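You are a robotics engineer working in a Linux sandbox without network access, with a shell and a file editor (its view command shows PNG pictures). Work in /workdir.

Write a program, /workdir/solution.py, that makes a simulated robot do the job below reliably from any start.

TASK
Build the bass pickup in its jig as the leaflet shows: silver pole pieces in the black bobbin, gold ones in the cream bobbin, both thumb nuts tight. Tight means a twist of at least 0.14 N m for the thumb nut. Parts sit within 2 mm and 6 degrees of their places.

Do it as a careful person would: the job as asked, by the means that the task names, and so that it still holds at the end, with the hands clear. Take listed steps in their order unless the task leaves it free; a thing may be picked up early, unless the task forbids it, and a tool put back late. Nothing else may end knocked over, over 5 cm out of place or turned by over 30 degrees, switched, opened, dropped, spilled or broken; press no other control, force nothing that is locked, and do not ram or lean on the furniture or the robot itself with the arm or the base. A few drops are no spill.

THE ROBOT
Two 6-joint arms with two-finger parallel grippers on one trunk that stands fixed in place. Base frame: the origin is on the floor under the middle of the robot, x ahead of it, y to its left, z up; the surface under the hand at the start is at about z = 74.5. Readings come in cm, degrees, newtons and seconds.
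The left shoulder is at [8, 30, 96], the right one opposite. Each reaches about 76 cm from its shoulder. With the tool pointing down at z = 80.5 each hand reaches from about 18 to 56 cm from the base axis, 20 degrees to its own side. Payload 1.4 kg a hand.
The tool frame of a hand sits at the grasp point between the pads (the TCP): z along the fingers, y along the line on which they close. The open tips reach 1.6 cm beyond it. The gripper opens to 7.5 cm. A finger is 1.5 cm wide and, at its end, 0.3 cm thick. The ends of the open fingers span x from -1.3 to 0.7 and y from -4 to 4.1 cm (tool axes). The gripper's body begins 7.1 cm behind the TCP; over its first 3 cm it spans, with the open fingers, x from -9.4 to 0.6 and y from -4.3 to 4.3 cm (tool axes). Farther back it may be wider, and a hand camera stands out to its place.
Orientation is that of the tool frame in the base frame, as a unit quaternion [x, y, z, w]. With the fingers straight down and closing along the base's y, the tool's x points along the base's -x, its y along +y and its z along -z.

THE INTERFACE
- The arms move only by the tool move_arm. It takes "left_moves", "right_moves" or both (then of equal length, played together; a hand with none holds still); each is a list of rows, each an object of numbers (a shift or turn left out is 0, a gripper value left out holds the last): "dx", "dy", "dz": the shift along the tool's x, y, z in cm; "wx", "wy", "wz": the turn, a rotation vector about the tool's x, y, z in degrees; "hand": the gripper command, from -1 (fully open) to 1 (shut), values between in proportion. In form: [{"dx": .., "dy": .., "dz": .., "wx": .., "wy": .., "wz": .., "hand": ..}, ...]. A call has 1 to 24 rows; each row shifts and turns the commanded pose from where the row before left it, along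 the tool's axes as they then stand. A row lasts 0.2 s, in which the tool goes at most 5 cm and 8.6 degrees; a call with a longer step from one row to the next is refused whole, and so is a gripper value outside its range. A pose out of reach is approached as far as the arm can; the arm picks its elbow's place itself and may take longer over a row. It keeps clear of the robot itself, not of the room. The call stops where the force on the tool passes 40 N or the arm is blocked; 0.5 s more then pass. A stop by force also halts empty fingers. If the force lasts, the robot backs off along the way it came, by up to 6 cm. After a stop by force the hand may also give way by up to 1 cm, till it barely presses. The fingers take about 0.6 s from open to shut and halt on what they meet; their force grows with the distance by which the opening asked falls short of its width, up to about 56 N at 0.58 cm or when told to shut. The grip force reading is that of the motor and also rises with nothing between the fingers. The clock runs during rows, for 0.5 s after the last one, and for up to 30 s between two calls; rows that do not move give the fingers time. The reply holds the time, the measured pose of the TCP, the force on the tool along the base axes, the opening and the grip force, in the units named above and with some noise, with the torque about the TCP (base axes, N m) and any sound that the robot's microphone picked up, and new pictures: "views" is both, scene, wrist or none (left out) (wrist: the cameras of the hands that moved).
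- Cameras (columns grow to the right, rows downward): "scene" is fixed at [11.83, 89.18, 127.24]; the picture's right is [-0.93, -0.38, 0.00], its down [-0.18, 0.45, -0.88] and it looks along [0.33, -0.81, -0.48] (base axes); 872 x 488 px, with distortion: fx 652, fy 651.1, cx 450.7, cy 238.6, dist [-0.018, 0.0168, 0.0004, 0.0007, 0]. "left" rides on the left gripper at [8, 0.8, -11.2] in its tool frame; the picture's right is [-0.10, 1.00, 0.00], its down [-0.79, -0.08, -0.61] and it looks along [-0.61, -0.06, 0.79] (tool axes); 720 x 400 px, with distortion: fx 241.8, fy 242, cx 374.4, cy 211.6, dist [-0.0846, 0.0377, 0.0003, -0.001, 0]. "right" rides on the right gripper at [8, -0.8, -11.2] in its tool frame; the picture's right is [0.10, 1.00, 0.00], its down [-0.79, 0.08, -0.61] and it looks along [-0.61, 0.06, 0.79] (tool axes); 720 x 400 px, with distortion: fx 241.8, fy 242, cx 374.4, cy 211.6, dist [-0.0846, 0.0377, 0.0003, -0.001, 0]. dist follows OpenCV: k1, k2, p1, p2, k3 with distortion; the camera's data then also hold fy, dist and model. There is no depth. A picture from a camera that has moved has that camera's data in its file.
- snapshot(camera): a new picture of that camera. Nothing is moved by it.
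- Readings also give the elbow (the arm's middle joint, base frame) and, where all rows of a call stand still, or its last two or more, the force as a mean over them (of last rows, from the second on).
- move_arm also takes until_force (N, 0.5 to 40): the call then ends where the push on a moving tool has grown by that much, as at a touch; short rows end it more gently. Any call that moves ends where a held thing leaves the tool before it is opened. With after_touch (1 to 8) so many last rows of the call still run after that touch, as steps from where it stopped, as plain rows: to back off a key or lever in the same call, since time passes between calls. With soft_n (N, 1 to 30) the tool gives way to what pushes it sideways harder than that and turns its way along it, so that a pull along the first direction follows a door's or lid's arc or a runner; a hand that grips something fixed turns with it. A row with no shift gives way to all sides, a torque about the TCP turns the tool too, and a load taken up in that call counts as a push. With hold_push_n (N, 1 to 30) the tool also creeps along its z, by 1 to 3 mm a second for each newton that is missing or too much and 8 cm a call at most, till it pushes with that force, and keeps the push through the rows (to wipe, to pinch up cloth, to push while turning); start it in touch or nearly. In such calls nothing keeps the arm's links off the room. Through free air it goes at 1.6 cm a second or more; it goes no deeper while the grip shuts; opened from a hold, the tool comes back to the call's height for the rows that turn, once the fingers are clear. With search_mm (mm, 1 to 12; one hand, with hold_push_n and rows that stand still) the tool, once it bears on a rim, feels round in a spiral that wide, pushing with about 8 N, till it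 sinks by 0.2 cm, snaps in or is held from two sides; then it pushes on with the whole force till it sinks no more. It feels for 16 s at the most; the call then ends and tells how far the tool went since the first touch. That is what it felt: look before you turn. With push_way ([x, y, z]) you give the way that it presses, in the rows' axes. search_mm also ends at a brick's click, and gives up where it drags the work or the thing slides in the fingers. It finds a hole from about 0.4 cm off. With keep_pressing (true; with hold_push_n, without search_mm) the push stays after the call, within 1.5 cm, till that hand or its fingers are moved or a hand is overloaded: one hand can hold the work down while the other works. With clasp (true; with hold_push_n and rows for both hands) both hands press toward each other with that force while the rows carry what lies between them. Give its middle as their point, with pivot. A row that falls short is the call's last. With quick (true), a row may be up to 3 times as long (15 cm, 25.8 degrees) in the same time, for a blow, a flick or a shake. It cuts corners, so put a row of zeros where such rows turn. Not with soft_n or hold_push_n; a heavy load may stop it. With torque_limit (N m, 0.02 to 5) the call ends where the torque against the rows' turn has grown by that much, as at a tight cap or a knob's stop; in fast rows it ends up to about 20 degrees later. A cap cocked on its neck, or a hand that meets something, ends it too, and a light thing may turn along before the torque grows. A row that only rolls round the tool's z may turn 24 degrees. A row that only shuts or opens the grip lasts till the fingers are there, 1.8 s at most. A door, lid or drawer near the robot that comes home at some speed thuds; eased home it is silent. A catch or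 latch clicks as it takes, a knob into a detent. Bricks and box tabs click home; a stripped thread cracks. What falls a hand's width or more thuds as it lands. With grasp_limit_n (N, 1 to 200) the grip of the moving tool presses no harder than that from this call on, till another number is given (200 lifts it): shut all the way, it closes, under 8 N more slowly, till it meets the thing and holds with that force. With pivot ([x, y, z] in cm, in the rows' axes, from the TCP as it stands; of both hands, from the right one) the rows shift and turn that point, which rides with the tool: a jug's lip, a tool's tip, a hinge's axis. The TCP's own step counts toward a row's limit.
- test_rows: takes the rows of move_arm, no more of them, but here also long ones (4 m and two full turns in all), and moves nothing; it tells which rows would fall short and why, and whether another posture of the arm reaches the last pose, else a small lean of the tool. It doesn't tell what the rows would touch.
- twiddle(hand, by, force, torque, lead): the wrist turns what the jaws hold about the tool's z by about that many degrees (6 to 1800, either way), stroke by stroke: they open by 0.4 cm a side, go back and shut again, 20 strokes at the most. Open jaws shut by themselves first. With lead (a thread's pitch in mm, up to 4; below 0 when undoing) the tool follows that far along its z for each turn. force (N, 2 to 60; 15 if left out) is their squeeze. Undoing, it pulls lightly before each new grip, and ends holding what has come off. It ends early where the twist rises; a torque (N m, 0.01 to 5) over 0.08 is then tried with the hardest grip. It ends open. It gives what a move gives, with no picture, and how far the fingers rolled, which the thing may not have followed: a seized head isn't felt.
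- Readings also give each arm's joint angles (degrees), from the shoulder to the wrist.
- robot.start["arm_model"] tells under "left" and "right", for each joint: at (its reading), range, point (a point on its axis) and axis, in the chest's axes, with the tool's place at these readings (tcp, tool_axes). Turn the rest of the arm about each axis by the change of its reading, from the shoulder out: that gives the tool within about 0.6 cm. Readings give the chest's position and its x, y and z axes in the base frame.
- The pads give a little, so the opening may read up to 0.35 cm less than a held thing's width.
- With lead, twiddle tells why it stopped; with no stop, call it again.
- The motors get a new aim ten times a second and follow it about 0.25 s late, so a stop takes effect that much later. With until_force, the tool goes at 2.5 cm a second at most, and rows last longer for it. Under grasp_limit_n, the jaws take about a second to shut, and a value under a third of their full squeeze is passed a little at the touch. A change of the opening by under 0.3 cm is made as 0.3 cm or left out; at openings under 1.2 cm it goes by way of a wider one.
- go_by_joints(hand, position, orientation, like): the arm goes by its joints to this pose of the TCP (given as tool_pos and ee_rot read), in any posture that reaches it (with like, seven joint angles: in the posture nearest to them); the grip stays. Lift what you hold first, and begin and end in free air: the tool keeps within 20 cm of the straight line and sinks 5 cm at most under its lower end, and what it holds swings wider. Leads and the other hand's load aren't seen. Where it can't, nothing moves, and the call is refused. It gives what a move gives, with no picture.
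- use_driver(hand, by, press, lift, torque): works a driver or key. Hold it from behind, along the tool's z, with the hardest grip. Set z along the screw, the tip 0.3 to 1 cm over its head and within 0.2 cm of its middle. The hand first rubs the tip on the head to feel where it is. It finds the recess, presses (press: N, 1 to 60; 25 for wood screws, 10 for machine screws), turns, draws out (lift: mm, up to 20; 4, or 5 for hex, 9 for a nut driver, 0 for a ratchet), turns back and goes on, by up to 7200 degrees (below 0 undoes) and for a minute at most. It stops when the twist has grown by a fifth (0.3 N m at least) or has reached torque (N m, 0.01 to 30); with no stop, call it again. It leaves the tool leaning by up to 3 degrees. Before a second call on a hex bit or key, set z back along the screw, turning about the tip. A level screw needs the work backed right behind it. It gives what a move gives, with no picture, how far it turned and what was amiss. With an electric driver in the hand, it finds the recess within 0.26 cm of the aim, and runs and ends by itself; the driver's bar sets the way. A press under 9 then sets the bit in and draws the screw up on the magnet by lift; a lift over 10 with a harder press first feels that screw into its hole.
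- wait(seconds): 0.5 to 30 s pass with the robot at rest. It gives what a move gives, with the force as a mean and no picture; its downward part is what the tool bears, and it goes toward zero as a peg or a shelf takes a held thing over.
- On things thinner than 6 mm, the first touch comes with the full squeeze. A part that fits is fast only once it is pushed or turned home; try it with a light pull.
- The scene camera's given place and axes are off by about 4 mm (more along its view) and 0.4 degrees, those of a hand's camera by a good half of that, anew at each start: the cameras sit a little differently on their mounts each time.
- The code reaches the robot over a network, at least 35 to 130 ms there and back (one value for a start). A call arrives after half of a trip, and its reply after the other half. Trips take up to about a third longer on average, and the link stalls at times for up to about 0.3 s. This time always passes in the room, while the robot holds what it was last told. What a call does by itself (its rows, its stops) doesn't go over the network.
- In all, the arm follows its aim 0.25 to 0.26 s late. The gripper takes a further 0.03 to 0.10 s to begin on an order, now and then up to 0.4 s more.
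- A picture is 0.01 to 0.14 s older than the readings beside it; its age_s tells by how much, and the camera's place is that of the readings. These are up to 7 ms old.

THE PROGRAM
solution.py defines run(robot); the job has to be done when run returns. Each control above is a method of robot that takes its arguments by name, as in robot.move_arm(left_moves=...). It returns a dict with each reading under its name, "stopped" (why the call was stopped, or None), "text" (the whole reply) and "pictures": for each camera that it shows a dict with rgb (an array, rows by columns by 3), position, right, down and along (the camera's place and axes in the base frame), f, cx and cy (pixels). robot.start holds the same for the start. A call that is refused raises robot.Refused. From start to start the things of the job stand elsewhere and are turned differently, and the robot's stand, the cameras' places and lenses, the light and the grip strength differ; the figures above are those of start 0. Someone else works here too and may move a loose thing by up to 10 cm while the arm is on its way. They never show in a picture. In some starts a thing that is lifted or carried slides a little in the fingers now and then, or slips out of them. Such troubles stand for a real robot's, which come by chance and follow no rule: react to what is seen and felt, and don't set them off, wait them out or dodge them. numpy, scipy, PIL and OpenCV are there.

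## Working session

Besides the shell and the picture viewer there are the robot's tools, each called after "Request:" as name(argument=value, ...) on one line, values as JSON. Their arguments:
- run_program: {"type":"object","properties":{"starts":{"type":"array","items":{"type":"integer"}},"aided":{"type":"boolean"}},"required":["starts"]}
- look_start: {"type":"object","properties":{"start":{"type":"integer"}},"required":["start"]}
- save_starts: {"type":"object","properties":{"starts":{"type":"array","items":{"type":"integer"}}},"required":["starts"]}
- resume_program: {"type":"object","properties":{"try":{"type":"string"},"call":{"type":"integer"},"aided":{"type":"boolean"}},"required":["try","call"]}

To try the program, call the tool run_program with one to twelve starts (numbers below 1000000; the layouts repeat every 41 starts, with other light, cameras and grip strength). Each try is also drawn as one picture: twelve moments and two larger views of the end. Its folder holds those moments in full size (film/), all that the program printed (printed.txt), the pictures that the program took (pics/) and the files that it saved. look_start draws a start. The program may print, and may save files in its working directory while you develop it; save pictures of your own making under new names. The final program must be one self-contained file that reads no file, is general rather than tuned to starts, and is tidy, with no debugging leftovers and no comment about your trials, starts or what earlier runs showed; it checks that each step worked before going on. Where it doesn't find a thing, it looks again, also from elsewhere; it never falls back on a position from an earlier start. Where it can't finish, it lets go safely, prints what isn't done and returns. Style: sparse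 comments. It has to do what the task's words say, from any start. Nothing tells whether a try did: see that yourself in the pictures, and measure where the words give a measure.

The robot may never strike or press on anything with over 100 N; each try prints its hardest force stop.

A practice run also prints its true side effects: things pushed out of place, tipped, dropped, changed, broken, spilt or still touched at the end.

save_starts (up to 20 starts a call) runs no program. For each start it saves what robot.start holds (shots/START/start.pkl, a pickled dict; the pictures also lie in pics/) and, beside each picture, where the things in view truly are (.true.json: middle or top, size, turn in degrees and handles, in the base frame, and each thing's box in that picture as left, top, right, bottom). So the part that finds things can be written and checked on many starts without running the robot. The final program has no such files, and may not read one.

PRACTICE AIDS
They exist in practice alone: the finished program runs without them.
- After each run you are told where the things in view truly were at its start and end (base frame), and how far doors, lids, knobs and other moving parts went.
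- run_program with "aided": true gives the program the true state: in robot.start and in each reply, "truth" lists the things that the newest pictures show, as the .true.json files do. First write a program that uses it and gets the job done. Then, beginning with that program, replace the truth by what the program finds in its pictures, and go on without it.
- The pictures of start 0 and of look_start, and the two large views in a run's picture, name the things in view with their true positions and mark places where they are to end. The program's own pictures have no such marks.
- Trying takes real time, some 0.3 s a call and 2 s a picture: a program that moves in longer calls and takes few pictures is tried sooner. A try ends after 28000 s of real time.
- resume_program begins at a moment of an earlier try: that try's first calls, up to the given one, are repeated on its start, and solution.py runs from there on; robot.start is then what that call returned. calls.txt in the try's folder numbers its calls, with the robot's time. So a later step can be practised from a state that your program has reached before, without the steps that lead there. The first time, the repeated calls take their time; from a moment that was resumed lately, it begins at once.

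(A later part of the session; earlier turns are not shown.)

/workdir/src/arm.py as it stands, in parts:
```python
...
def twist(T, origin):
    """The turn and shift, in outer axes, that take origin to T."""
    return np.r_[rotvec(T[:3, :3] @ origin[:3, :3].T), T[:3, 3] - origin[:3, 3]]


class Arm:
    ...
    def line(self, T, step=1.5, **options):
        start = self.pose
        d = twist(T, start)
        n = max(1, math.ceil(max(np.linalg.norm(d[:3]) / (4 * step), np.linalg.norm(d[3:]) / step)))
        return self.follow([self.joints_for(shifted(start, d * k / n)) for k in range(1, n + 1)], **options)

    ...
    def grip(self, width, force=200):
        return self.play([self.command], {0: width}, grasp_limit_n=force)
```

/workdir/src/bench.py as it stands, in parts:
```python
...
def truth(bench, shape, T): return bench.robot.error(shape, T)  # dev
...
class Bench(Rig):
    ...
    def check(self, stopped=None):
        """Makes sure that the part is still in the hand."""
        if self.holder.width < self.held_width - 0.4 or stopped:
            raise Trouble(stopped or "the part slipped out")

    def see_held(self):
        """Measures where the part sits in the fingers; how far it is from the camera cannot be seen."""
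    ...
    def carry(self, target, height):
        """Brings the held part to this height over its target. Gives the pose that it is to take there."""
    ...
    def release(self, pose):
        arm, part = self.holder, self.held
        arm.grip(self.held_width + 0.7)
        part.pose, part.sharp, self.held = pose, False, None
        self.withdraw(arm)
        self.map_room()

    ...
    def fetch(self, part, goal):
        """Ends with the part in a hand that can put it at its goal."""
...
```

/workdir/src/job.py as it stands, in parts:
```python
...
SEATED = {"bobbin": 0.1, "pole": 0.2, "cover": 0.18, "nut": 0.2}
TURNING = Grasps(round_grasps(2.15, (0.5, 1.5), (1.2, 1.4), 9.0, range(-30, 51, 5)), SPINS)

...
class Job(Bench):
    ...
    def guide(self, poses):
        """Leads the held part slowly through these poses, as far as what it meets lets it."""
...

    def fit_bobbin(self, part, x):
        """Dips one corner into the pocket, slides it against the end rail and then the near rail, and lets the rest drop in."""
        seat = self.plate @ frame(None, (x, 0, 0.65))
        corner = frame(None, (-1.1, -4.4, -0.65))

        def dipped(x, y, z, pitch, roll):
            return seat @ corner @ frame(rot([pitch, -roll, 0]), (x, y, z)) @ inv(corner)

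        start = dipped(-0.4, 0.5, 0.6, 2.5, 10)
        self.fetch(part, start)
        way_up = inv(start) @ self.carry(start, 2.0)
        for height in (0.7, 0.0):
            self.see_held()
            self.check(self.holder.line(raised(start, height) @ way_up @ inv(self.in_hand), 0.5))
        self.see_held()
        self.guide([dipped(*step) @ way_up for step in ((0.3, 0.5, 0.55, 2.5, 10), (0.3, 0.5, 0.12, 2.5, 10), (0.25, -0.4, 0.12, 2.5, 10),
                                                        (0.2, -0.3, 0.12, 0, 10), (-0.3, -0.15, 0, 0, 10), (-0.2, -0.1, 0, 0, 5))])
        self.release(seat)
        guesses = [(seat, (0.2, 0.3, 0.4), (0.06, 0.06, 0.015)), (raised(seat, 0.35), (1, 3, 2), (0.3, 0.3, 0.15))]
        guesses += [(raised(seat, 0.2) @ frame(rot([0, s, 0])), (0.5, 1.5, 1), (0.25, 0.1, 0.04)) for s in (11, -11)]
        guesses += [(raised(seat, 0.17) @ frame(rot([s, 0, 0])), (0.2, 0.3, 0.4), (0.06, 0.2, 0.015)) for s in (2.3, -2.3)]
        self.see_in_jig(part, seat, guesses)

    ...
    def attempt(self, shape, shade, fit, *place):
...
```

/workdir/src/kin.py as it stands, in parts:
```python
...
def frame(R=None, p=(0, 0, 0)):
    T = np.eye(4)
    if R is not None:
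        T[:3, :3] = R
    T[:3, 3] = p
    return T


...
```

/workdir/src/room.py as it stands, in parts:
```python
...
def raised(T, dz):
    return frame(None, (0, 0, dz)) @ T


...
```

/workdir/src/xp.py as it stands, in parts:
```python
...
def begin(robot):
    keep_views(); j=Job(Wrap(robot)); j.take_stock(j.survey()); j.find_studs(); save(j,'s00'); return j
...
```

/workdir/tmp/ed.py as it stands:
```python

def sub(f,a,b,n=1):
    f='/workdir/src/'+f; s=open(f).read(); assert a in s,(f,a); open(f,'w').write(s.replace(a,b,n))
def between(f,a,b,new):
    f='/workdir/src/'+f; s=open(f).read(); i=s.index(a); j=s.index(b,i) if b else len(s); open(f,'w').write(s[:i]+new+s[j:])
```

View /workdir/tmp/m.png

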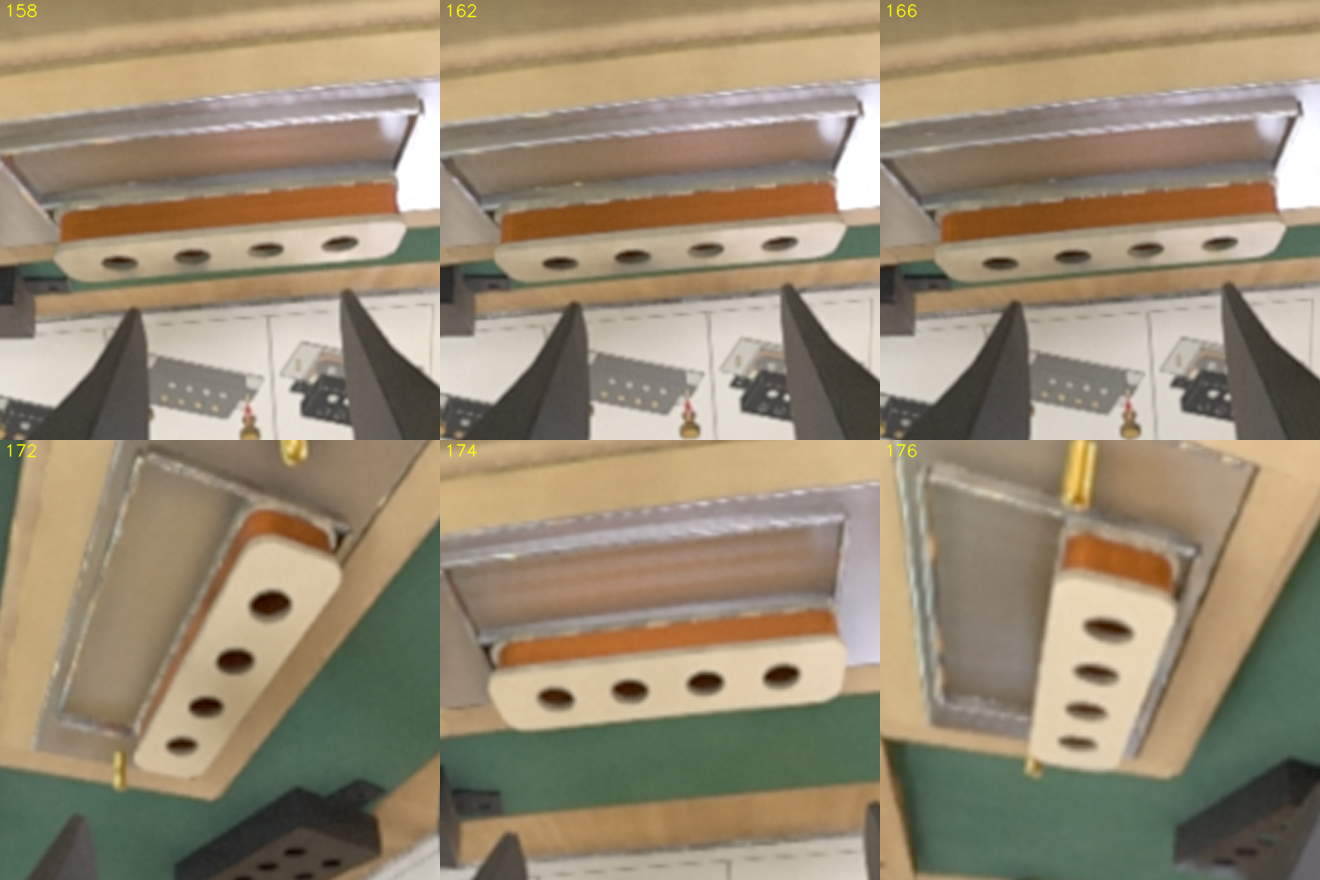

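```bash
cd /workdir; cp -r src old/src_1230; cat > tmp/e1.py <<'EOF'
from ed import *
between('job.py','    def fit_bobbin','        self.release(seat)\n        guesses','''    def fit_bobbin(self, part, x):
        """Sets the bobbin on the rails and stirs it with loose fingers, so that it tips into its pocket."""
        seat = self.plate @ frame(None, (x, 0, 0.65))
        goal = frame(None, (-0.3, 0.35, 0.38)) @ seat
        self.fetch(part, goal)
        arm, start = self.holder, self.carry(goal, 2.0)
        for height in (0.7, 0.15, -0.1):
            self.see_held()
            self.check(arm.line(raised(start, height) @ inv(self.in_hand), 0.5, free=height > 0))
        note("  on rails", twist(arm.pose @ self.in_hand, start @ inv(goal) @ seat), truth(self, BOBBIN, seat))
        arm.grip(self.held_width + 0.4)
        note("  loose", arm.width, truth(self, BOBBIN, seat))
        for step in STIR:
            self.guide([frame(None, np.subtract(step, (-0.3, 0.35, 0))) @ start])
            note("  stir", step, twist(arm.pose @ self.in_hand, start @ inv(goal) @ seat), truth(self, BOBBIN, seat))
''')
sub('job.py','TURNING =','STIR = [(-0.3, -0.5, -0.15), (-0.3, 0, -0.2), (0.5, 0, -0.25), (0.3, 0.4, -0.25), (0.3, -0.1, -0.25), (-0.4, 0, -0.25), (0, 0, -0.25)]\nTURNING =')
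EOF
cd tmp; python e1.py; cd ..; cat > solution.py <<'EOF'
import sys; sys.path.insert(0,'/workdir/src')
from xp import *
def run(robot):
    j=begin(robot)
    try:
      for shade,x in ((1,ROW),(-1,-ROW)):
        for k in range(3):
            print('>>>',shade,k)
            ok=j.attempt(BOBBIN,shade,j.fit_bobbin,x); print('<<<',ok,j.robot.calls)
            if not ok: return
            if k<2:
                for p in j.parts:
                    if p.shape is BOBBIN and p.paleness*shade>0: p.fitted=False
    except Exception: traceback.print_exc(file=sys.stdout)
EOF
sed -i 's/^NUT_HOME, PITCH, RUN_DOWN, FIRM, ATTEMPTS = .*/NUT_HOME, PITCH, RUN_DOWN, FIRM, ATTEMPTS = 4.1, 0.07, 6.5 * 360, 0.22, 3/' src/job.py
```

```text
(no output)
```

Request:
run_program(starts=[2,0,24,1], aided=true)

```text
start 2: the program ran to its end; ended at 343 s after 271 calls; force stops 0; side effects: none; picture: runs/056_start2/film.png
truly, at the start (base frame, cm): wound bobbin middle [55.7, 19.0, 76.0], turned -97.0 degrees; pole piece middle [35.0, 9.7, 75.6], turned 120.0 degrees; pole piece middle [49.4, -6.3, 76.5], turned 97.0 degrees; pole piece middle [43.4, 19.8, 76.5], turned 109.0 degrees; pole piece middle [53.1, 34.0, 75.6], turned -61.0 degrees; wound bobbin middle [63.6, 9.0, 76.0], turned -177.0 degrees; pole piece middle [47.8, -32.2, 75.0], turned 179.0 degrees; pole piece middle [41.2, -20.0, 76.5], turned -74.0 degrees; pole piece middle [42.8, -17.6, 76.5], turned -13.0 degrees; pole piece middle [44.3, 28.5, 76.5], turned -124.0 degrees; bass pickup cover middle [64.4, -14.8, 76.4], turned 75.0 degrees; thumb nut middle [45.2, 0.9, 76.5], turned -107.0 degrees; thumb nut middle [54.4, -30.3, 76.5], turned -131.0 degrees; pickup baseplate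 middle [54.5, 0.0, 78.2], turned -90.0 degrees; pickup kit board middle [54.5, 0.0, 76.1], turned -90.0 degrees
truly, at the end (base frame, cm): wound bobbin middle [55.7, 19.0, 76.0], turned -97.0 degrees; pole piece middle [35.0, 9.7, 75.6], turned 120.0 degrees; pole piece middle [49.4, -6.3, 76.5], turned 97.0 degrees; pole piece middle [43.4, 19.8, 76.5], turned 109.0 degrees; pole piece middle [53.1, 34.0, 75.6], turned -61.0 degrees; wound bobbin middle [55.6, 0.0, 78.6], turned 90.0 degrees; pole piece middle [47.8, -32.2, 75.0], turned 179.0 degrees; pole piece middle [41.2, -20.0, 76.5], turned -74.0 degrees; pole piece middle [42.8, -17.6, 76.5], turned -13.0 degrees; pole piece middle [44.3, 28.5, 76.5], turned -124.0 degrees; bass pickup cover middle [64.4, -14.8, 76.4], turned 75.0 degrees; thumb nut middle [45.4, 0.9, 76.5], turned -19.0 degrees; thumb nut middle [54.5, -30.5, 76.5], turned -42.0 degrees; pickup baseplate middle [54.5, 0.0, 78.2], turned -90.0 degrees; pickup kit board middle [54.5, 0.0, 76.1], turned -90.0 degrees; pickup leaflet middle [82.7, -9.0, 87.8], turned -91.0 degrees
truly, parts that move: piano eighth octave c key slides from 0 (shut) to 10 (open) mm: -0 at the start, -0 to -0 on the way, -0 at the end

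start 0: the program ran to its end; ended at 248 s after 183 calls; force stops 0; side effects: none; picture: runs/056_start0/film.png
truly, at the start (base frame, cm): wound bobbin middle [38.6, 30.0, 76.0], turned 79.0 degrees; pole piece middle [47.1, 21.5, 76.5], turned -180.0 degrees; pole piece middle [35.7, -21.8, 75.6], turned 71.0 degrees; pole piece middle [48.8, 47.9, 75.6], turned 6.0 degrees; pole piece middle [37.8, 20.1, 76.5], turned 158.0 degrees; wound bobbin middle [57.3, 14.7, 76.0], turned 99.0 degrees; pole piece middle [28.6, -11.8, 75.6], turned -88.0 degrees; pole piece middle [30.2, 2.8, 75.6], turned -21.0 degrees; pole piece middle [42.8, 3.8, 76.5], turned 109.0 degrees; pole piece middle [29.2, 14.9, 75.6], turned -11.0 degrees; bass pickup cover middle [60.7, -8.7, 76.4], turned -115.0 degrees; thumb nut middle [48.6, -15.4, 76.4], turned -23.0 degrees; thumb nut middle [46.4, -0.1, 76.5], turned 63.0 degrees; pickup baseplate middle [49.5, 10.0, 78.2], turned -90.0 degrees; pickup kit board middle [49.5, 10.0, 76.1], turned -90.0 degrees; yellow band t-shirt middle [51.2, 60.8, 78.0], its own corners (two of the hem, then the upper outer ends) [[55.4, 63.4, 74.6], [51.5, 59.7, 74.6], [39.9, 63.5, 74.6], [48.2, 64.4, 74.6]], the middle of its top edge [48.1, 62.9, 80.3], 16% lying open
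truly, at the end (base frame, cm): wound bobbin middle [38.6, 30.0, 76.0], turned 79.0 degrees; pole piece middle [47.1, 21.5, 76.5], turned -180.0 degrees; pole piece middle [35.7, -21.8, 75.6], turned 71.0 degrees; pole piece middle [48.8, 47.9, 75.6], turned 6.0 degrees; pole piece middle [37.8, 20.1, 76.5], turned 158.0 degrees; wound bobbin middle [50.6, 10.0, 78.5], turned 90.0 degrees; pole piece middle [28.6, -11.8, 75.6], turned -88.0 degrees; pole piece middle [30.2, 2.8, 75.6], turned -21.0 degrees; pole piece middle [42.8, 3.8, 76.5], turned 109.0 degrees; pole piece middle [29.2, 14.9, 75.6], turned -11.0 degrees; bass pickup cover middle [60.7, -8.7, 76.4], turned -115.0 degrees; thumb nut middle [48.6, -15.4, 76.4], turned -23.0 degrees; thumb nut middle [46.6, -0.1, 76.4], turned 27.0 degrees; pickup baseplate middle [49.5, 10.0, 78.2], turned -90.0 degrees; pickup kit board middle [49.5, 10.0, 76.1], turned -90.0 degrees; pickup leaflet middle [78.0, 10.0, 87.8], turned -90.0 degrees
truly, parts that move: piano eighth octave c key slides from 0 (shut) to 10 (open) mm: -0 at the start, -0 to -0 on the way, -0 at the end; piano seventh octave g key slides from 0 (shut) to 10 (open) mm: -0 at the start, -0 to -0 on the way, -0 at the end

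start 24: the program ran to its end; ended at 192 s after 116 calls; force stops 0; side effects: none; picture: runs/056_start24/film.png
truly, at the start (base frame, cm): wound bobbin middle [36.8, 21.3, 75.1], turned 86.0 degrees; pole piece middle [51.4, 39.0, 75.6], turned -77.0 degrees; pole piece middle [54.0, -4.5, 76.5], turned -84.0 degrees; pole piece middle [49.7, 16.6, 76.5], turned -8.0 degrees; pole piece middle [49.8, 10.7, 76.5], turned -16.0 degrees; wound bobbin middle [71.9, 14.0, 76.0], turned 141.0 degrees; pole piece middle [46.2, -20.3, 76.5], turned 92.0 degrees; pole piece middle [50.0, -2.6, 76.5], turned 124.0 degrees; pole piece middle [45.0, -12.4, 75.6], turned -5.0 degrees; pole piece middle [49.6, 13.3, 76.5], turned -124.0 degrees; bass pickup cover middle [67.0, -15.0, 76.4], turned -95.0 degrees; thumb nut middle [47.8, -28.1, 75.5], turned -98.0 degrees; thumb nut middle [59.0, -19.8, 76.5], turned 24.0 degrees; pickup baseplate middle [59.5, 5.0, 78.2], turned -90.0 degrees; pickup kit board middle [59.5, 5.0, 76.1], turned -90.0 degrees
truly, at the end (base frame, cm): wound bobbin middle [36.8, 21.3, 75.1], turned 86.0 degrees; pole piece middle [51.4, 39.0, 75.6], turned -77.0 degrees; pole piece middle [54.0, -4.5, 76.5], turned -84.0 degrees; pole piece middle [49.7, 16.6, 76.5], turned -8.0 degrees; pole piece middle [49.8, 10.7, 76.5], turned -16.0 degrees; wound bobbin middle [34.3, 5.7, 75.1], turned 3.0 degrees; pole piece middle [46.2, -20.3, 76.5], turned 92.0 degrees; pole piece middle [50.0, -2.6, 76.5], turned 124.0 degrees; pole piece middle [45.0, -12.4, 75.6], turned -5.0 degrees; pole piece middle [49.6, 13.3, 76.5], turned -124.0 degrees; bass pickup cover middle [67.0, -15.0, 76.4], turned -95.0 degrees;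 thumb nut middle [47.8, -28.1, 75.5], turned -98.0 degrees; thumb nut middle [58.9, -19.6, 76.5], turned 114.0 degrees; pickup baseplate middle [59.5, 5.0, 78.2], turned -90.0 degrees; pickup kit board middle [59.5, 5.0, 76.1], turned -90.0 degrees
truly, parts that move: piano seventh octave a key slides from 0 (shut) to 10 (open) mm: -0 at the start, -0 to -0 on the way, -0 at the end; piano eighth octave c key slides from 0 (shut) to 10 (open) mm: -0 at the start, -0 to -0 on the way, -0 at the end

start 1: the program ran to its end; ended at 225 s after 173 calls; force stops 0; side effects: none; picture: runs/056_start1/film.png
truly, at the start (base frame, cm): wound bobbin middle [59.9, -2.1, 75.6], turned 50.0 degrees; pole piece middle [59.0, -28.6, 76.5], turned -74.0 degrees; pole piece middle [32.2, -31.1, 75.0], turned -140.0 degrees; pole piece middle [69.9, -6.4, 75.6], turned 68.0 degrees; pole piece middle [59.5, -11.2, 76.5], turned -99.0 degrees; wound bobbin middle [57.5, -40.0, 76.0], turned 93.0 degrees; pole piece middle [36.5, -33.4, 76.5], turned -150.0 degrees; pole piece middle [18.1, -32.4, 75.6], turned 107.0 degrees; pole piece middle [24.9, -31.0, 75.6], turned 69.0 degrees; pole piece middle [47.4, -25.6, 76.5], turned -22.0 degrees; bass pickup cover middle [46.5, -55.6, 76.4], turned 27.0 degrees; thumb nut middle [37.3, -46.5, 76.9], turned -135.0 degrees; thumb nut middle [40.9, -24.7, 76.5], turned 84.0 degrees; pickup baseplate middle [49.1, -35.0, 78.2], turned -135.0 degrees; pickup kit board middle [49.1, -35.0, 76.1], turned -135.0 degrees; pickup leaflet middle [69.3, -55.1, 87.8], turned -135.0 degrees
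truly, at the end (base frame, cm): wound bobbin middle [59.9, -2.1, 75.6], turned 50.0 degrees; pole piece middle [59.0, -28.6, 76.5], turned -74.0 degrees; pole piece middle [32.2, -31.1, 75.0], turned -140.0 degrees; pole piece middle [69.9, -6.4, 75.6], turned 68.0 degrees; pole piece middle [59.5, -11.2, 76.5], turned -99.0 degrees; wound bobbin middle [49.9, -35.9, 78.5], turned 45.0 degrees; pole piece middle [36.5, -33.4, 76.5], turned -150.0 degrees; pole piece middle [18.1, -32.4, 75.6], turned 107.0 degrees; pole piece middle [24.9, -31.0, 75.6], turned 69.0 degrees; pole piece middle [47.4, -25.6, 76.5], turned -22.0 degrees; bass pickup cover middle [46.5, -55.7, 76.4], turned 27.0 degrees; thumb nut middle [37.3, -46.5, 76.9], turned -135.0 degrees; thumb nut middle [40.7, -24.6, 76.5], turned 174.0 degrees; pickup baseplate middle [49.1, -35.0, 78.2], turned -135.0 degrees; pickup kit board middle [49.1, -35.0, 76.1], turned -135.0 degrees; pickup leaflet middle [69.3, -55.1, 87.8], turned -135.0 degrees
truly, parts that move: piano eighth octave c key slides from 0 (shut) to 10 (open) mm: -0 at the start, -0 to -0 on the way, -0 at the end; piano seventh octave a key slides from 0 (shut) to 10 (open) mm: -0 at the start, -0 to -0 on the way, -0 at the end; piano seventh octave b key slides from 0 (shut) to 10 (open) mm: -0 at the start, -0 to -0 on the way, -0 at the end
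```

```bash
cd /workdir; ./lg 056 "Trying|!!|Error|Refused|way to|<<<|on rails|loose|stir|in jig|route" 150 | sed 's/  */ /g'
```

```text
== 056_start0
route bobbin [10.62 9.42 0.65] left cost 0.4 direct 0.4 start 0.2 to [0.89 0.34 3.33] [0. 0. 1.] G [ 0. -35. 0.] [-0.53 0. 1.93]
 on rails [ 0.02 -0.23 -0.19 -0.15 0.19 0.44] TRUE[-0.19 0.21 0.45] t1 y0 #79
 loose 5.0 TRUE[-0.19 0.21 0.35] t0 y0 #80
 stir (-0.3, -0.5, -0.15) [-0.21 -0.23 0.23 -0.14 -0.36 0.39] TRUE[-0.09 -0.09 0.25] t12 y0 #81
 stir (-0.3, 0, -0.2) [-0.3 -0.41 -0.06 -0.17 -0.22 0.38] TRUE[-0.09 -0.09 0.25] t11 y0 #82
 stir (0.5, 0, -0.25) [-0.36 -0.47 -0.27 0.49 -0.19 0.33] TRUE[ 0.01 -0.09 0.15] t11 y0 #83
 stir (0.3, 0.4, -0.25) [-0.31 -0.49 -0.05 0.41 0.17 0.3 ] TRUE[0.01 0.01 0.15] t11 y0 #84
 stir (0.3, -0.1, -0.25) [-0.23 -0.42 0.18 0.51 -0. 0.35] TRUE[0.01 0.01 0.15] t11 y0 #85
 stir (-0.4, 0, -0.25) [ 0.01 -0.14 -0.15 -0.28 0.07 0.13] TRUE[ 0.01 0.01 -0.05] t0 y0 #86
 stir (0, 0, -0.25) [-0.13 -0.22 -0.04 0.06 0.01 0.24] TRUE[ 0.01 0.01 -0.05] t0 y0 #87
 in jig [-0.04 0.09 -0.03 0.03 0.05 -0.01] [0.76 0.77 0.6 0.5 0.37 0.38] TRUE[-0.01 -0.04 -0.04] t0 y0 #93
<<< True 93
route bobbin [1.21 0.04 2.94] left cost 0.2 direct 0.2 start 0.1 to [0.89 0.34 3.33] [0. 0. 1.] G [ 0. -30. 0.] [-0.47 0. 1.96]
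 on rails [ 0.06 0.11 -0.19 -0.29 0.34 0.4 ] TRUE[-0.29 0.31 0.45] t1 y0 #109
 loose 5.0 TRUE[-0.29 0.31 0.45] t2 y0 #110
 stir (-0.3, -0.5, -0.15) [ 0.04 -0.28 0.24 -0.08 -0.22 0.43] TRUE[-0.19 0.01 0.25] t12 y0 #111
 stir (-0.3, 0, -0.2) [-0.14 -0.41 0.09 -0.04 -0.15 0.36] TRUE[-0.19 0.01 0.25] t12 y0 #112
 stir (0.5, 0, -0.25) [ 0.07 -0.11 -0.1 0.37 -0.1 0.29] TRUE[-0.09 0.01 0.15] t11 y0 #113
 stir (0.3, 0.4, -0.25) [-0.24 -0.26 -0.13 0.35 0.19 0.23] TRUE[-0.09 0.01 0.15] t11 y0 #114
 stir (0.3, -0.1, -0.25) [-0.03 0.02 0.12 0.47 0.04 0.34] TRUE[0.01 0.01 0.15] t11 y0 #115
 stir (-0.4, 0, -0.25) [-0.07 -0.42 0.27 -0.02 0.05 0.3 ] TRUE[-0.09 0.01 0.25] t11 y0 #116
 stir (0, 0, -0.25) [-0.23 -0.47 0.14 0.18 -0.09 0.43] TRUE[-0.09 0.01 0.25] t12 y0 #117
 in jig [-0.24 11.71 0.18 -0.07 0.02 0.2 ] [0.33 0.69 0.7 0.25 0.29 0.37] TRUE[-0.02 -0.01 0.05] t12 y0 #123
Trying again: the bobbin is not down in its place
route bobbin [1.12 0.01 3.15] left cost 0.9 direct 0.9 start 0.6 to [0.89 0.34 3.33] [0. 0. 1.] G [ 0. -35. 0.] [-0.53 0. 1.93]
 on rails [-0.01 0.05 0. -0.23 0.39 0.38] TRUE[-0.29 0.31 0.45] t1 y0 #139
 loose 5.0 TRUE[-0.29 0.31 0.45] t4 y0 #140
 stir (-0.3, -0.5, -0.15) [ 0.46 -0.32 0.61 -0.06 -0.17 0.42] TRUE[-0.19 0.01 0.25] t12 y0 #141
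 stir (-0.3, 0, -0.2) [ 0.21 -0.62 -0.05 -0.08 -0.11 0.27] TRUE[-0.09 0.01 0.25] t12 y0 #142
 stir (0.5, 0, -0.25) [-0.02 -0.07 0.02 0.45 -0.15 0.32] TRUE[-0.09 0.01 0.15] t11 y0 #143
 stir (0.3, 0.4, -0.25) [-0.04 0. -0.22 0.34 0.26 0.2 ] TRUE[0.01 0.01 0.15] t11 y0 #144
 stir (0.3, -0.1, -0.25) [-0.09 -0.1 0.16 0.38 0.11 0.23] TRUE[0.01 0.01 0.15] t11 y0 #145
 stir (-0.4, 0, -0.25) [-0.25 -0.76 0.38 -0.02 0.02 0.29] TRUE[0.01 0.01 0.15] t11 y0 #146
 stir (0, 0, -0.25) [-0.23 -0.4 -0.18 0.1 -0.07 0.41] TRUE[0.01 0.01 0.15] t11 y0 #147
 in jig [-0.11 10.66 -0.14 0.05 0.02 0.18] [0.17 0.72 0.72 0.19 0.29 0.32] TRUE[-0.04 -0.01 -0.03] t11 y0 #153
Trying again: the bobbin is not down in its place
route bobbin [1.24 0.01 3.13] left cost 0.5 direct 0.5 start 0.4 to [0.89 0.34 3.33] [0. 0. 1.] G [ 0. -30. 0.] [-0.47 0. 1.96]
 on rails [-0.24 -0.5 -0.13 -0.09 0.25 0.55] TRUE[0.01 0.21 0.45] t1 y0 #169
 loose 5.0 TRUE[0.01 0.21 0.35] t0 y0 #170
 stir (-0.3, -0.5, -0.15) [ 0.39 -0.45 0.43 -0.01 -0.16 0.52] TRUE[0.01 0.01 0.15] t11 y0 #171
 stir (-0.3, 0, -0.2) [ 0.09 -0.67 0.15 -0.02 -0.11 0.56] TRUE[0.01 0.01 0.15] t11 y0 #172
 stir (0.5, 0, -0.25) [ 0.25 0.11 -0.33 0.22 -0.11 0.57] TRUE[0.01 0.01 0.15] t11 y0 #173
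 stir (0.3, 0.4, -0.25) [-0.74 -0.07 -0.29 0.21 -0.03 0.57] TRUE[0.01 0.01 0.15] t11 y0 #174
 stir (0.3, -0.1, -0.25) [-0.19 0.17 -0.18 0.36 -0.1 0.64] TRUE[0.01 0.01 0.25] t11 y-1 #175
 stir (-0.4, 0, -0.25) [-0.4 -0.94 0.02 0.17 -0.06 0.6 ] TRUE[-0.09 0.01 0.15] t11 y0 #176
 stir (0, 0, -0.25) [-0.13 -0.35 0.05 0.2 -0.05 0.59] TRUE[-0.09 0.01 0.15] t11 y0 #177
 in jig [ -0.09 -10.07 0.05 -0.05 0.07 0.19] [0.43 0.72 0.44 0.75 0.47 0.49] TRUE[-0.04 -0.06 -0.04] t11 y0 #183
Trying again: the bobbin is not down in its place
<<< False 183
== 056_start1
route bobbin [9.41 2.39 0.66] right cost 0.2 direct 0.2 start 0.1 to [0.88 0.34 3.33] [0. 0. 1.] G [ 0. -30. 0.] [-0.47 0. 1.96]
 on rails [-0.15 -0.15 0.21 -0.35 0.44 0.37] TRUE[-0.26 0.5 0.35] t1 y1 #69
 loose 4.99 TRUE[-0.19 0.43 0.35] t1 y0 #70
 stir (-0.3, -0.5, -0.15) [ 0.49 -0.29 0.24 -0.17 -0.16 0.38] TRUE[-0.12 0.08 0.25] t12 y1 #71
 stir (-0.3, 0, -0.2) [ 0.48 -0.22 -0.06 -0.19 -0.04 0.35] TRUE[-0.05 0.01 0.25] t12 y0 #72
 stir (0.5, 0, -0.25) [ 0.15 -0.2 0.27 0.4 0.15 0.26] TRUE[0.02 0.08 0.25] t12 y1 #73
 stir (0.3, 0.4, -0.25) [ 0.15 -0.12 -0.22 0.41 0.3 0.23] TRUE[0.09 0.01 0.15] t11 y1 #74
 stir (0.3, -0.1, -0.25) [ 0.09 -0.19 -0.08 0.36 0.14 0.27] TRUE[0.09 0.01 0.15] t11 y1 #75
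 stir (-0.4, 0, -0.25) [ 0.25 -0.35 -0.42 -0.06 -0.01 0.3 ] TRUE[0.09 0.01 0.15] t11 y0 #76
 stir (0, 0, -0.25) [-0.03 -0.02 0.09 0.01 -0.06 0.16] TRUE[ 0.09 0.01 -0.05] t0 y0 #77
 in jig [-0.24 2.57 0.07 -0.03 -0.01 0.03] [0.7 0.75 0.54 0.48 0.48 0.51] TRUE[ 0.11 0.02 -0.08] t0 y0 #83
<<< True 83
route bobbin [ 1.16 -0.02 2.98] right cost 0.2 direct 0.2 start 0.1 to [0.88 0.34 3.33] [0. 0. 1.] G [ 0. -30. 0.] [-0.47 0. 1.96]
 on rails [-0.31 -0.18 -0.16 -0.38 0.28 0.4 ] TRUE[-0.41 0.36 0.35] t0 y0 #99
 loose 4.99 TRUE[-0.41 0.36 0.45] t1 y0 #100
 stir (-0.3, -0.5, -0.15) [ 0.29 -0.39 -0.03 -0.05 -0.18 0.48] TRUE[-0.12 -0.06 0.25] t12 y1 #101
 stir (-0.3, 0, -0.2) [ 0.17 -0.14 -0.2 -0.1 -0.05 0.39] TRUE[-0.12 -0.06 0.25] t12 y0 #102
 stir (0.5, 0, -0.25) [ 0.02 -0.08 -0.03 0.35 0.16 0.26] TRUE[-0.05 0.01 0.25] t12 y0 #103
 stir (0.3, 0.4, -0.25) [-0.08 0.05 0.04 0.3 0.26 0.25] TRUE[-0.05 0.01 0.25] t12 y0 #104
 stir (0.3, -0.1, -0.25) [-0.18 0.24 0.24 0.22 0.04 0.23] TRUE[-0.05 0.01 0.25] t11 y0 #105
 stir (-0.4, 0, -0.25) [ 0.36 -0.24 -0.01 -0.02 0. 0.24] TRUE[-0.05 0.01 0.25] t12 y0 #106
 stir (0, 0, -0.25) [ 0.22 -0.36 -0.04 0.06 0.03 0.3 ] TRUE[-0.05 0.01 0.25] t12 y0 #107
 in jig [-0.04 11.21 0.1 -0.13 0. 0.18] [0.45 0.62 0.62 0.41 0.4 0.41] TRUE[0.08 0.01 0.07] t12 y0 #113
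Trying again: the bobbin is not down in its place
route bobbin [ 1.05 -0.01 3.13] right cost 0.7 direct 0.7 start 0.6 to [0.88 0.34 3.33] [0. 0. 1.] G [ 0. -30. 0.] [-0.47 0. 1.96]
 on rails [-0.03 -0.08 -0.11 -0.36 0.3 0.38] TRUE[-0.41 0.36 0.35] t1 y0 #129
 loose 4.99 TRUE[-0.41 0.36 0.45] t1 y0 #130
 stir (-0.3, -0.5, -0.15) [ 0.26 -0.29 0.21 -0.36 -0.15 0.38] TRUE[-0.34 0.01 0.45] t2 y1 #131
 stir (-0.3, 0, -0.2) [ 0.06 -0.23 -0.06 -0.14 0.09 0.52] TRUE[-0.26 0.08 0.45] t3 y1 #132
 stir (0.5, 0, -0.25) [ 0.34 -0.65 0.37 0.53 0.3 0.55] TRUE[0.02 0.22 0.35] t11 y0 #133
 stir (0.3, 0.4, -0.25) [ 0.19 -0.18 -0.2 0.41 0.43 0.51] TRUE[0.02 0.36 0.15] t3 y0 #134
 stir (0.3, -0.1, -0.25) [ 0.62 -0.79 -0.02 0.48 0.34 0.49] TRUE[0.02 0.36 0.25] t3 y0 #135
 stir (-0.4, 0, -0.25) [ 0.04 0.02 -0.18 -0.32 -0.17 0.25] TRUE[-0.05 0.01 0.25] t3 y0 #136
 stir (0, 0, -0.25) [-0. -0.15 0.05 0.07 0.06 0.31] TRUE[0.02 0.08 0.15] t3 y0 #137
 in jig [ 1.94 2.47 -0.25 -0.05 0.12 0.23] [0.42 0.73 0.59 0.53 0.72 0.44] TRUE[0.14 0.03 0.02] t3 y0 #143
Trying again: the bobbin is not down in its place
route bobbin [1.13 0.11 3.18] right cost 1.0 direct 1.0 start 0.9 to [0.88 0.34 3.33] [0. 0. 1.] G [ 0. -25. 0.] [-0.39 0. 2.01]
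 on rails [ 0.06 0.06 0.22 -0.38 0.44 0.37] TRUE[-0.34 0.43 0.45] t1 y1 #159
 loose 5.02 TRUE[-0.34 0.43 0.35] t0 y1 #160
 stir (-0.3, -0.5, -0.15) [ 0.3 -0.26 -0.03 -0.25 -0.21 0.38] TRUE[-0.12 -0.06 0.25] t12 y0 #161
 stir (-0.3, 0, -0.2) [ 0.17 -0.25 -0.12 -0.16 -0.07 0.24] TRUE[-0.12 -0.06 0.25] t12 y0 #162
 stir (0.5, 0, -0.25) [0.1 0.06 0.26 0.36 0.18 0.19] TRUE[-0.05 0.01 0.15] t11 y0 #163
 stir (0.3, 0.4, -0.25) [ 0.07 0.01 -0.09 0.37 0.26 0.17] TRUE[-0.05 0.01 0.15] t11 y0 #164
 stir (0.3, -0.1, -0.25) [ 0.01 -0. 0.11 0.35 0.1 0.2 ] TRUE[0.02 0.08 0.15] t11 y0 #165
 stir (-0.4, 0, -0.25) [-0. -0.02 -0.3 -0.11 -0.15 0.24] TRUE[ 0.02 -0.06 0.15] t11 y0 #166
 stir (0, 0, -0.25) [-0.01 -0.04 -0.21 -0.09 -0.13 0.15] TRUE[ 0.02 -0.06 0.15] t11 y0 #167
 in jig [-0.03 10.9 0.13 -0.02 -0.05 0.18] [0.45 0.65 0.65 0.41 0.38 0.4 ] TRUE[ 0.04 -0.01 -0.03] t11 y0 #173
Trying again: the bobbin is not down in its place
<<< False 173
== 056_start2
route bobbin [9.21 9.08 0.64] left cost 4.4 direct inf start 1.4 to [-25.69 -11.88 -0.25] [0. 0. 1.] G [-29. -29. -86.] [ 0. -0.73 1.37]
route bobbin [-25.71 -11.55 -0.25] left cost 0.5 direct 0.5 start 0.2 to [0.88 0.34 3.33] [0. 0. 1.] G [ 0. -35. 0.] [-0.53 0. 1.93]
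 on rails [ 0.06 0.01 0.13 -0.33 0.34 0.4 ] TRUE[-0.28 0.31 0.35] t0 y0 #101
 loose 5.01 TRUE[-0.18 0.11 0.35] t0 y0 #102
 stir (-0.3, -0.5, -0.15) [-0.47 -0.79 0.09 0.01 -0.29 0.5 ] TRUE[-0.08 0.01 0.25] t12 y-1 #103
 stir (-0.3, 0, -0.2) [-0.19 -0.31 0.17 -0.08 -0.03 0.07] TRUE[-0.08 0.01 0.15] t12 y0 #104
 stir (0.5, 0, -0.25) [-0.51 -0.71 0.04 0.55 -0.1 0.33] TRUE[-0.08 0.01 0.25] t12 y0 #105
 stir (0.3, 0.4, -0.25) [-0.23 -0.22 -0.14 0.22 0.25 0.15] TRUE[-0.08 0.01 0.25] t11 y-1 #106
 stir (0.3, -0.1, -0.25) [-0.34 -0.56 -0.13 0.54 -0.16 0.47] TRUE[-0.08 0.01 0.25] t12 y-1 #107
 stir (-0.4, 0, -0.25) [-0.38 -0.44 0.13 -0.2 0.03 0.24] TRUE[-0.18 0.01 0.25] t12 y0 #108
 stir (0, 0, -0.25) [-0.47 -0.65 0.22 0.17 -0.04 0.45] TRUE[-0.18 0.01 0.25] t12 y0 #109
 in jig [-0.23 11.3 0.02 -0.13 0.06 0.2 ] [0.28 0.6 0.61 0.34 0.21 0.25] TRUE[-0.05 -0.05 0.05] t12 y0 #115
Trying again: the bobbin is not down in its place
route bobbin [1.05 0.05 3.15] left cost 1.3 direct 1.3 start 0.5 to [0.88 0.34 3.33] [0. 0. 1.] G [ 0. -45. 0.] [-0.67 0. 1.84]
 on rails [-0.29 -0.04 -0.2 -0.33 0.18 0.45] TRUE[-0.48 0.01 0.45] t2 y0 #133
 loose 5.01 TRUE[-0.48 0.01 0.35] t0 y0 #134
 stir (-0.3, -0.5, -0.15) [-0.5 -0.6 -0.07 0.03 -0.52 0.53] TRUE[-0.28 0.01 0.25] t13 y0 #135
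 stir (-0.3, 0, -0.2) [-0.36 -0.48 0.02 -0.18 -0.17 0.54] TRUE[-0.28 0.01 0.25] t13 y0 #136
 stir (0.5, 0, -0.25) [-0.52 -0.55 -0.08 0.55 -0.14 0.48] TRUE[-0.28 0.01 0.25] t13 y0 #137
 stir (0.3, 0.4, -0.25) [-0.54 -0.69 0.29 0.52 0.42 0.34] TRUE[-0.28 0.01 0.25] t13 y0 #138
 stir (0.3, -0.1, -0.25) [-0.36 -0.75 0.17 0.61 0.01 0.5 ] TRUE[-0.28 0.01 0.25] t13 y0 #139
 stir (-0.4, 0, -0.25) [ 0.11 -0.33 0.23 -0.25 0.11 0.19] TRUE[-0.28 0.01 0.25] t13 y0 #140
 stir (0, 0, -0.25) [-0.08 -0.32 0.06 -0.05 0.03 0.26] TRUE[-0.28 0.01 0.25] t13 y0 #141
 in jig [-0.14 12.32 0.21 -0.31 0.04 0.22] [0.25 0.55 0.56 0.21 0.21 0.25] TRUE[ 0.03 -0.03 0.03] t13 y0 #147
Trying again: the bobbin is not down in its place
route bobbin [0.87 0.03 3.17] left cost 2.4 direct 2.4 start 1.6 to [0.88 0.34 3.33] [0. 0. 1.] G [ 0. -45. 0.] [-0.67 0. 1.84]
 on rails [-0.38 -0.23 0.24 -0.17 0.27 0.44] TRUE[-0.28 0.21 0.45] t0 y0 #163
 loose 5.01 TRUE[-0.08 0.21 0.35] t1 y0 #164
 stir (-0.3, -0.5, -0.15) [-0.2 -0.59 0.16 -0.09 -0.47 0.38] TRUE[ 0.02 0.01 -0.05] t0 y0 #165
 stir (-0.3, 0, -0.2) [-0.26 -0.6 0.04 -0.15 -0.24 0.39] TRUE[ 0.02 0.01 -0.05] t0 y0 #166
 stir (0.5, 0, -0.25) [-0.43 -0.67 0. 0.56 -0.07 0.44] TRUE[ 0.02 0.01 -0.05] t0 y0 #167
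 stir (0.3, 0.4, -0.25) [-0.07 -0.06 0.08 0.23 0.3 0.18] TRUE[ 0.02 0.01 -0.05] t0 y0 #168
 stir (0.3, -0.1, -0.25) [-0.07 -0.2 0.12 0.41 -0.04 0.51] TRUE[ 0.02 0.01 -0.05] t0 y0 #169
 stir (-0.4, 0, -0.25) [ 0.21 -0.2 0.22 -0.31 0.08 0.06] TRUE[ 0.02 0.01 -0.05] t0 y0 #170
 stir (0, 0, -0.25) [-0.46 -0.57 0.05 0.13 -0.2 0.57] TRUE[ 0.02 0.01 -0.05] t0 y0 #171
 in jig [-0.02 -0.02 0.1 0.02 0.08 -0.01] [0.63 0.67 0.44 0.53 0.32 0.32] TRUE[-0. -0.08 -0.04] t0 y0 #177
<<< True 177
route bobbin [1.2 0.08 2.94] left cost 1.2 direct 1.2 start 0.7 to [0.88 0.34 3.33] [0. 0. 1.] G [ 0. -40. 0.] [-0.6 0. 1.89]
 on rails [-0.15 -0.13 0.15 -0.18 0.28 0.35] TRUE[-0.18 0.31 0.35] t0 y0 #195
 loose 5.01 TRUE[-0.18 0.31 0.35] t0 y0 #196
 stir (-0.3, -0.5, -0.15) [ 0.41 0.01 0.6 -0.14 -0.16 0.33] TRUE[0.02 0.01 0.15] t11 y1 #197
 stir (-0.3, 0, -0.2) [ 0.24 -0.38 0.1 -0.12 -0.03 0.33] TRUE[0.02 0.01 0.15] t11 y0 #198
 stir (0.5, 0, -0.25) [-0.37 -0.49 -0.04 0.61 -0.09 0.43] TRUE[0.02 0.01 0.15] t11 y0 #199
 stir (0.3, 0.4, -0.25) [-0.19 -0.34 0.16 0.41 0.28 0.23] TRUE[0.02 0.01 0.15] t11 y0 #200
 stir (0.3, -0.1, -0.25) [-0.33 -0.46 0.03 0.61 -0.1 0.48] TRUE[0.02 0.01 0.15] t11 y0 #201
 stir (-0.4, 0, -0.25) [-0.82 -1.04 0.23 0.06 -0.23 0.5 ] TRUE[0.02 0.01 0.15] t11 y0 #202
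 stir (0, 0, -0.25) [-0.41 -0.71 0.05 0.16 -0.16 0.53] TRUE[0.02 0.01 0.15] t11 y0 #203
 in jig [-0.38 9.53 -0.33 0. 0.04 0.16] [0.29 0.65 0.64 0.19 0.21 0.23] TRUE[ 0.01 -0.03 -0.01] t11 y0 #209
Trying again: the bobbin is not down in its place
route bobbin [1.19 0.03 3.11] left cost 2.3 direct 2.3 start 1.8 to [0.88 0.34 3.33] [0. 0. 1.] G [ 0. -40. 0.] [-0.6 0. 1.89]
 on rails [-0.04 -0.09 0.11 -0.21 0.34 0.4 ] TRUE[-0.28 0.31 0.45] t1 y1 #225
 loose 5.01 TRUE[-0.28 0.31 0.35] t0 y0 #226
 stir (-0.3, -0.5, -0.15) [ 0.05 -0.53 0.16 -0.12 -0.46 0.41] TRUE[-0.28 0.01 0.25] t12 y0 #227
 stir (-0.3, 0, -0.2) [-0.05 -0.7 0.04 -0.25 -0.21 0.39] TRUE[-0.28 0.01 0.25] t12 y0 #228
 stir (0.5, 0, -0.25) [-0.37 -0.49 -0.11 0.54 -0.13 0.34] TRUE[-0.28 0.01 0.25] t12 y0 #229
 stir (0.3, 0.4, -0.25) [-0.37 -0.5 0.21 0.47 0.31 0.28] TRUE[-0.28 0.01 0.25] t12 y0 #230
 stir (0.3, -0.1, -0.25) [-0.13 -0.39 0.23 0.52 0.12 0.26] TRUE[-0.28 0.01 0.25] t12 y0 #231
 stir (-0.4, 0, -0.25) [ 0.21 -0.3 0.32 -0.24 0.15 0.05] TRUE[-0.28 0.01 0.25] t12 y0 #232
 stir (0, 0, -0.25) [-0.12 -0.26 0.01 0.03 -0.11 0.38] TRUE[-0.18 0.01 0.25] t12 y0 #233
 in jig [-0.12 11.32 -0.08 -0.21 0.08 0.21] [0.21 0.61 0.62 0.34 0.21 0.26] TRUE[ 0.03 -0.07 0.04] t12 y0 #239
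Trying again: the bobbin is not down in its place
route bobbin [0.97 0.07 3.16] left cost 1.5 direct 1.5 start 0.7 to [0.88 0.34 3.33] [0. 0. 1.] G [ 0. -45. 0.] [-0.67 0. 1.84]
 on rails [-0.1 -0.06 0.13 -0.28 0.39 0.37] TRUE[-0.28 0.31 0.45] t0 y1 #257
 loose 5.01 TRUE[-0.28 0.41 0.45] t2 y1 #258
 stir (-0.3, -0.5, -0.15) [ 0.35 -0.43 0.4 -0.22 -0.17 0.16] TRUE[-0.18 0.01 0.25] t11 y1 #259
 stir (-0.3, 0, -0.2) [ 0.25 -0.45 0.19 -0.2 -0.08 0.2 ] TRUE[-0.18 0.01 0.25] t12 y1 #260
 stir (0.5, 0, -0.25) [-0.09 -0.36 0.14 0.52 -0.09 0.41] TRUE[-0.08 0.01 0.25] t11 y0 #261
 stir (0.3, 0.4, -0.25) [-0.41 -1.06 0.1 0.55 0.14 0.35] TRUE[-0.08 0.01 0.25] t11 y0 #262
 stir (0.3, -0.1, -0.25) [-0.4 -0.53 0.03 0.57 -0.14 0.39] TRUE[-0.08 0.01 0.25] t11 y0 #263
 stir (-0.4, 0, -0.25) [-0.26 -0.57 0.1 -0.21 -0.02 0.24] TRUE[-0.08 0.01 0.25] t11 y0 #264
 stir (0, 0, -0.25) [-0.1 -0.14 -0.08 -0.14 -0.03 0.3 ] TRUE[-0.08 0.01 0.25] t11 y0 #265
 in jig [-0.26 10.21 -0.2 -0.07 0.03 0.18] [0.29 0.59 0.59 0.23 0.2 0.23] TRUE[-0.02 -0.02 0.07] t11 y0 #271
Trying again: the bobbin is not down in its place
<<< False 271
== 056_start24
route bobbin [12.42 8.96 0.66] left cost 11.2 direct inf start 6.7 to [-21.01 41.05 -0.25] [0. 0. 1.] G [-35. -35. -85.] [ 0. -3.85 1.29]
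route bobbin [-21.12 40.8 -0.27] left cost 1.3 direct 1.3 start 0.6 to [0.9 0.34 3.33] [0. 0. 1.] G [ 0. -40. 0.] [-0.6 0. 1.89]
!! stopped stopped in row 12 (left hand): the held thing left the tool; the commanded pose is now the measured one 89
Trying again: stopped in row 12 (left hand): the held thing left the tool; the commanded pose is now the measured one
Trying again: the bobbin is of the other colour
route bobbin [-1.43 24.44 1.12] left cost 2.8 direct 5.2 start 1.0 to [-25.11 1.06 0.34] [-0. -0.71 0.71] G [62. 80. 80.] [ 1.8 1.19 -0. ]
Trying again: the bobbin is of the other colour
<<< False 116
```

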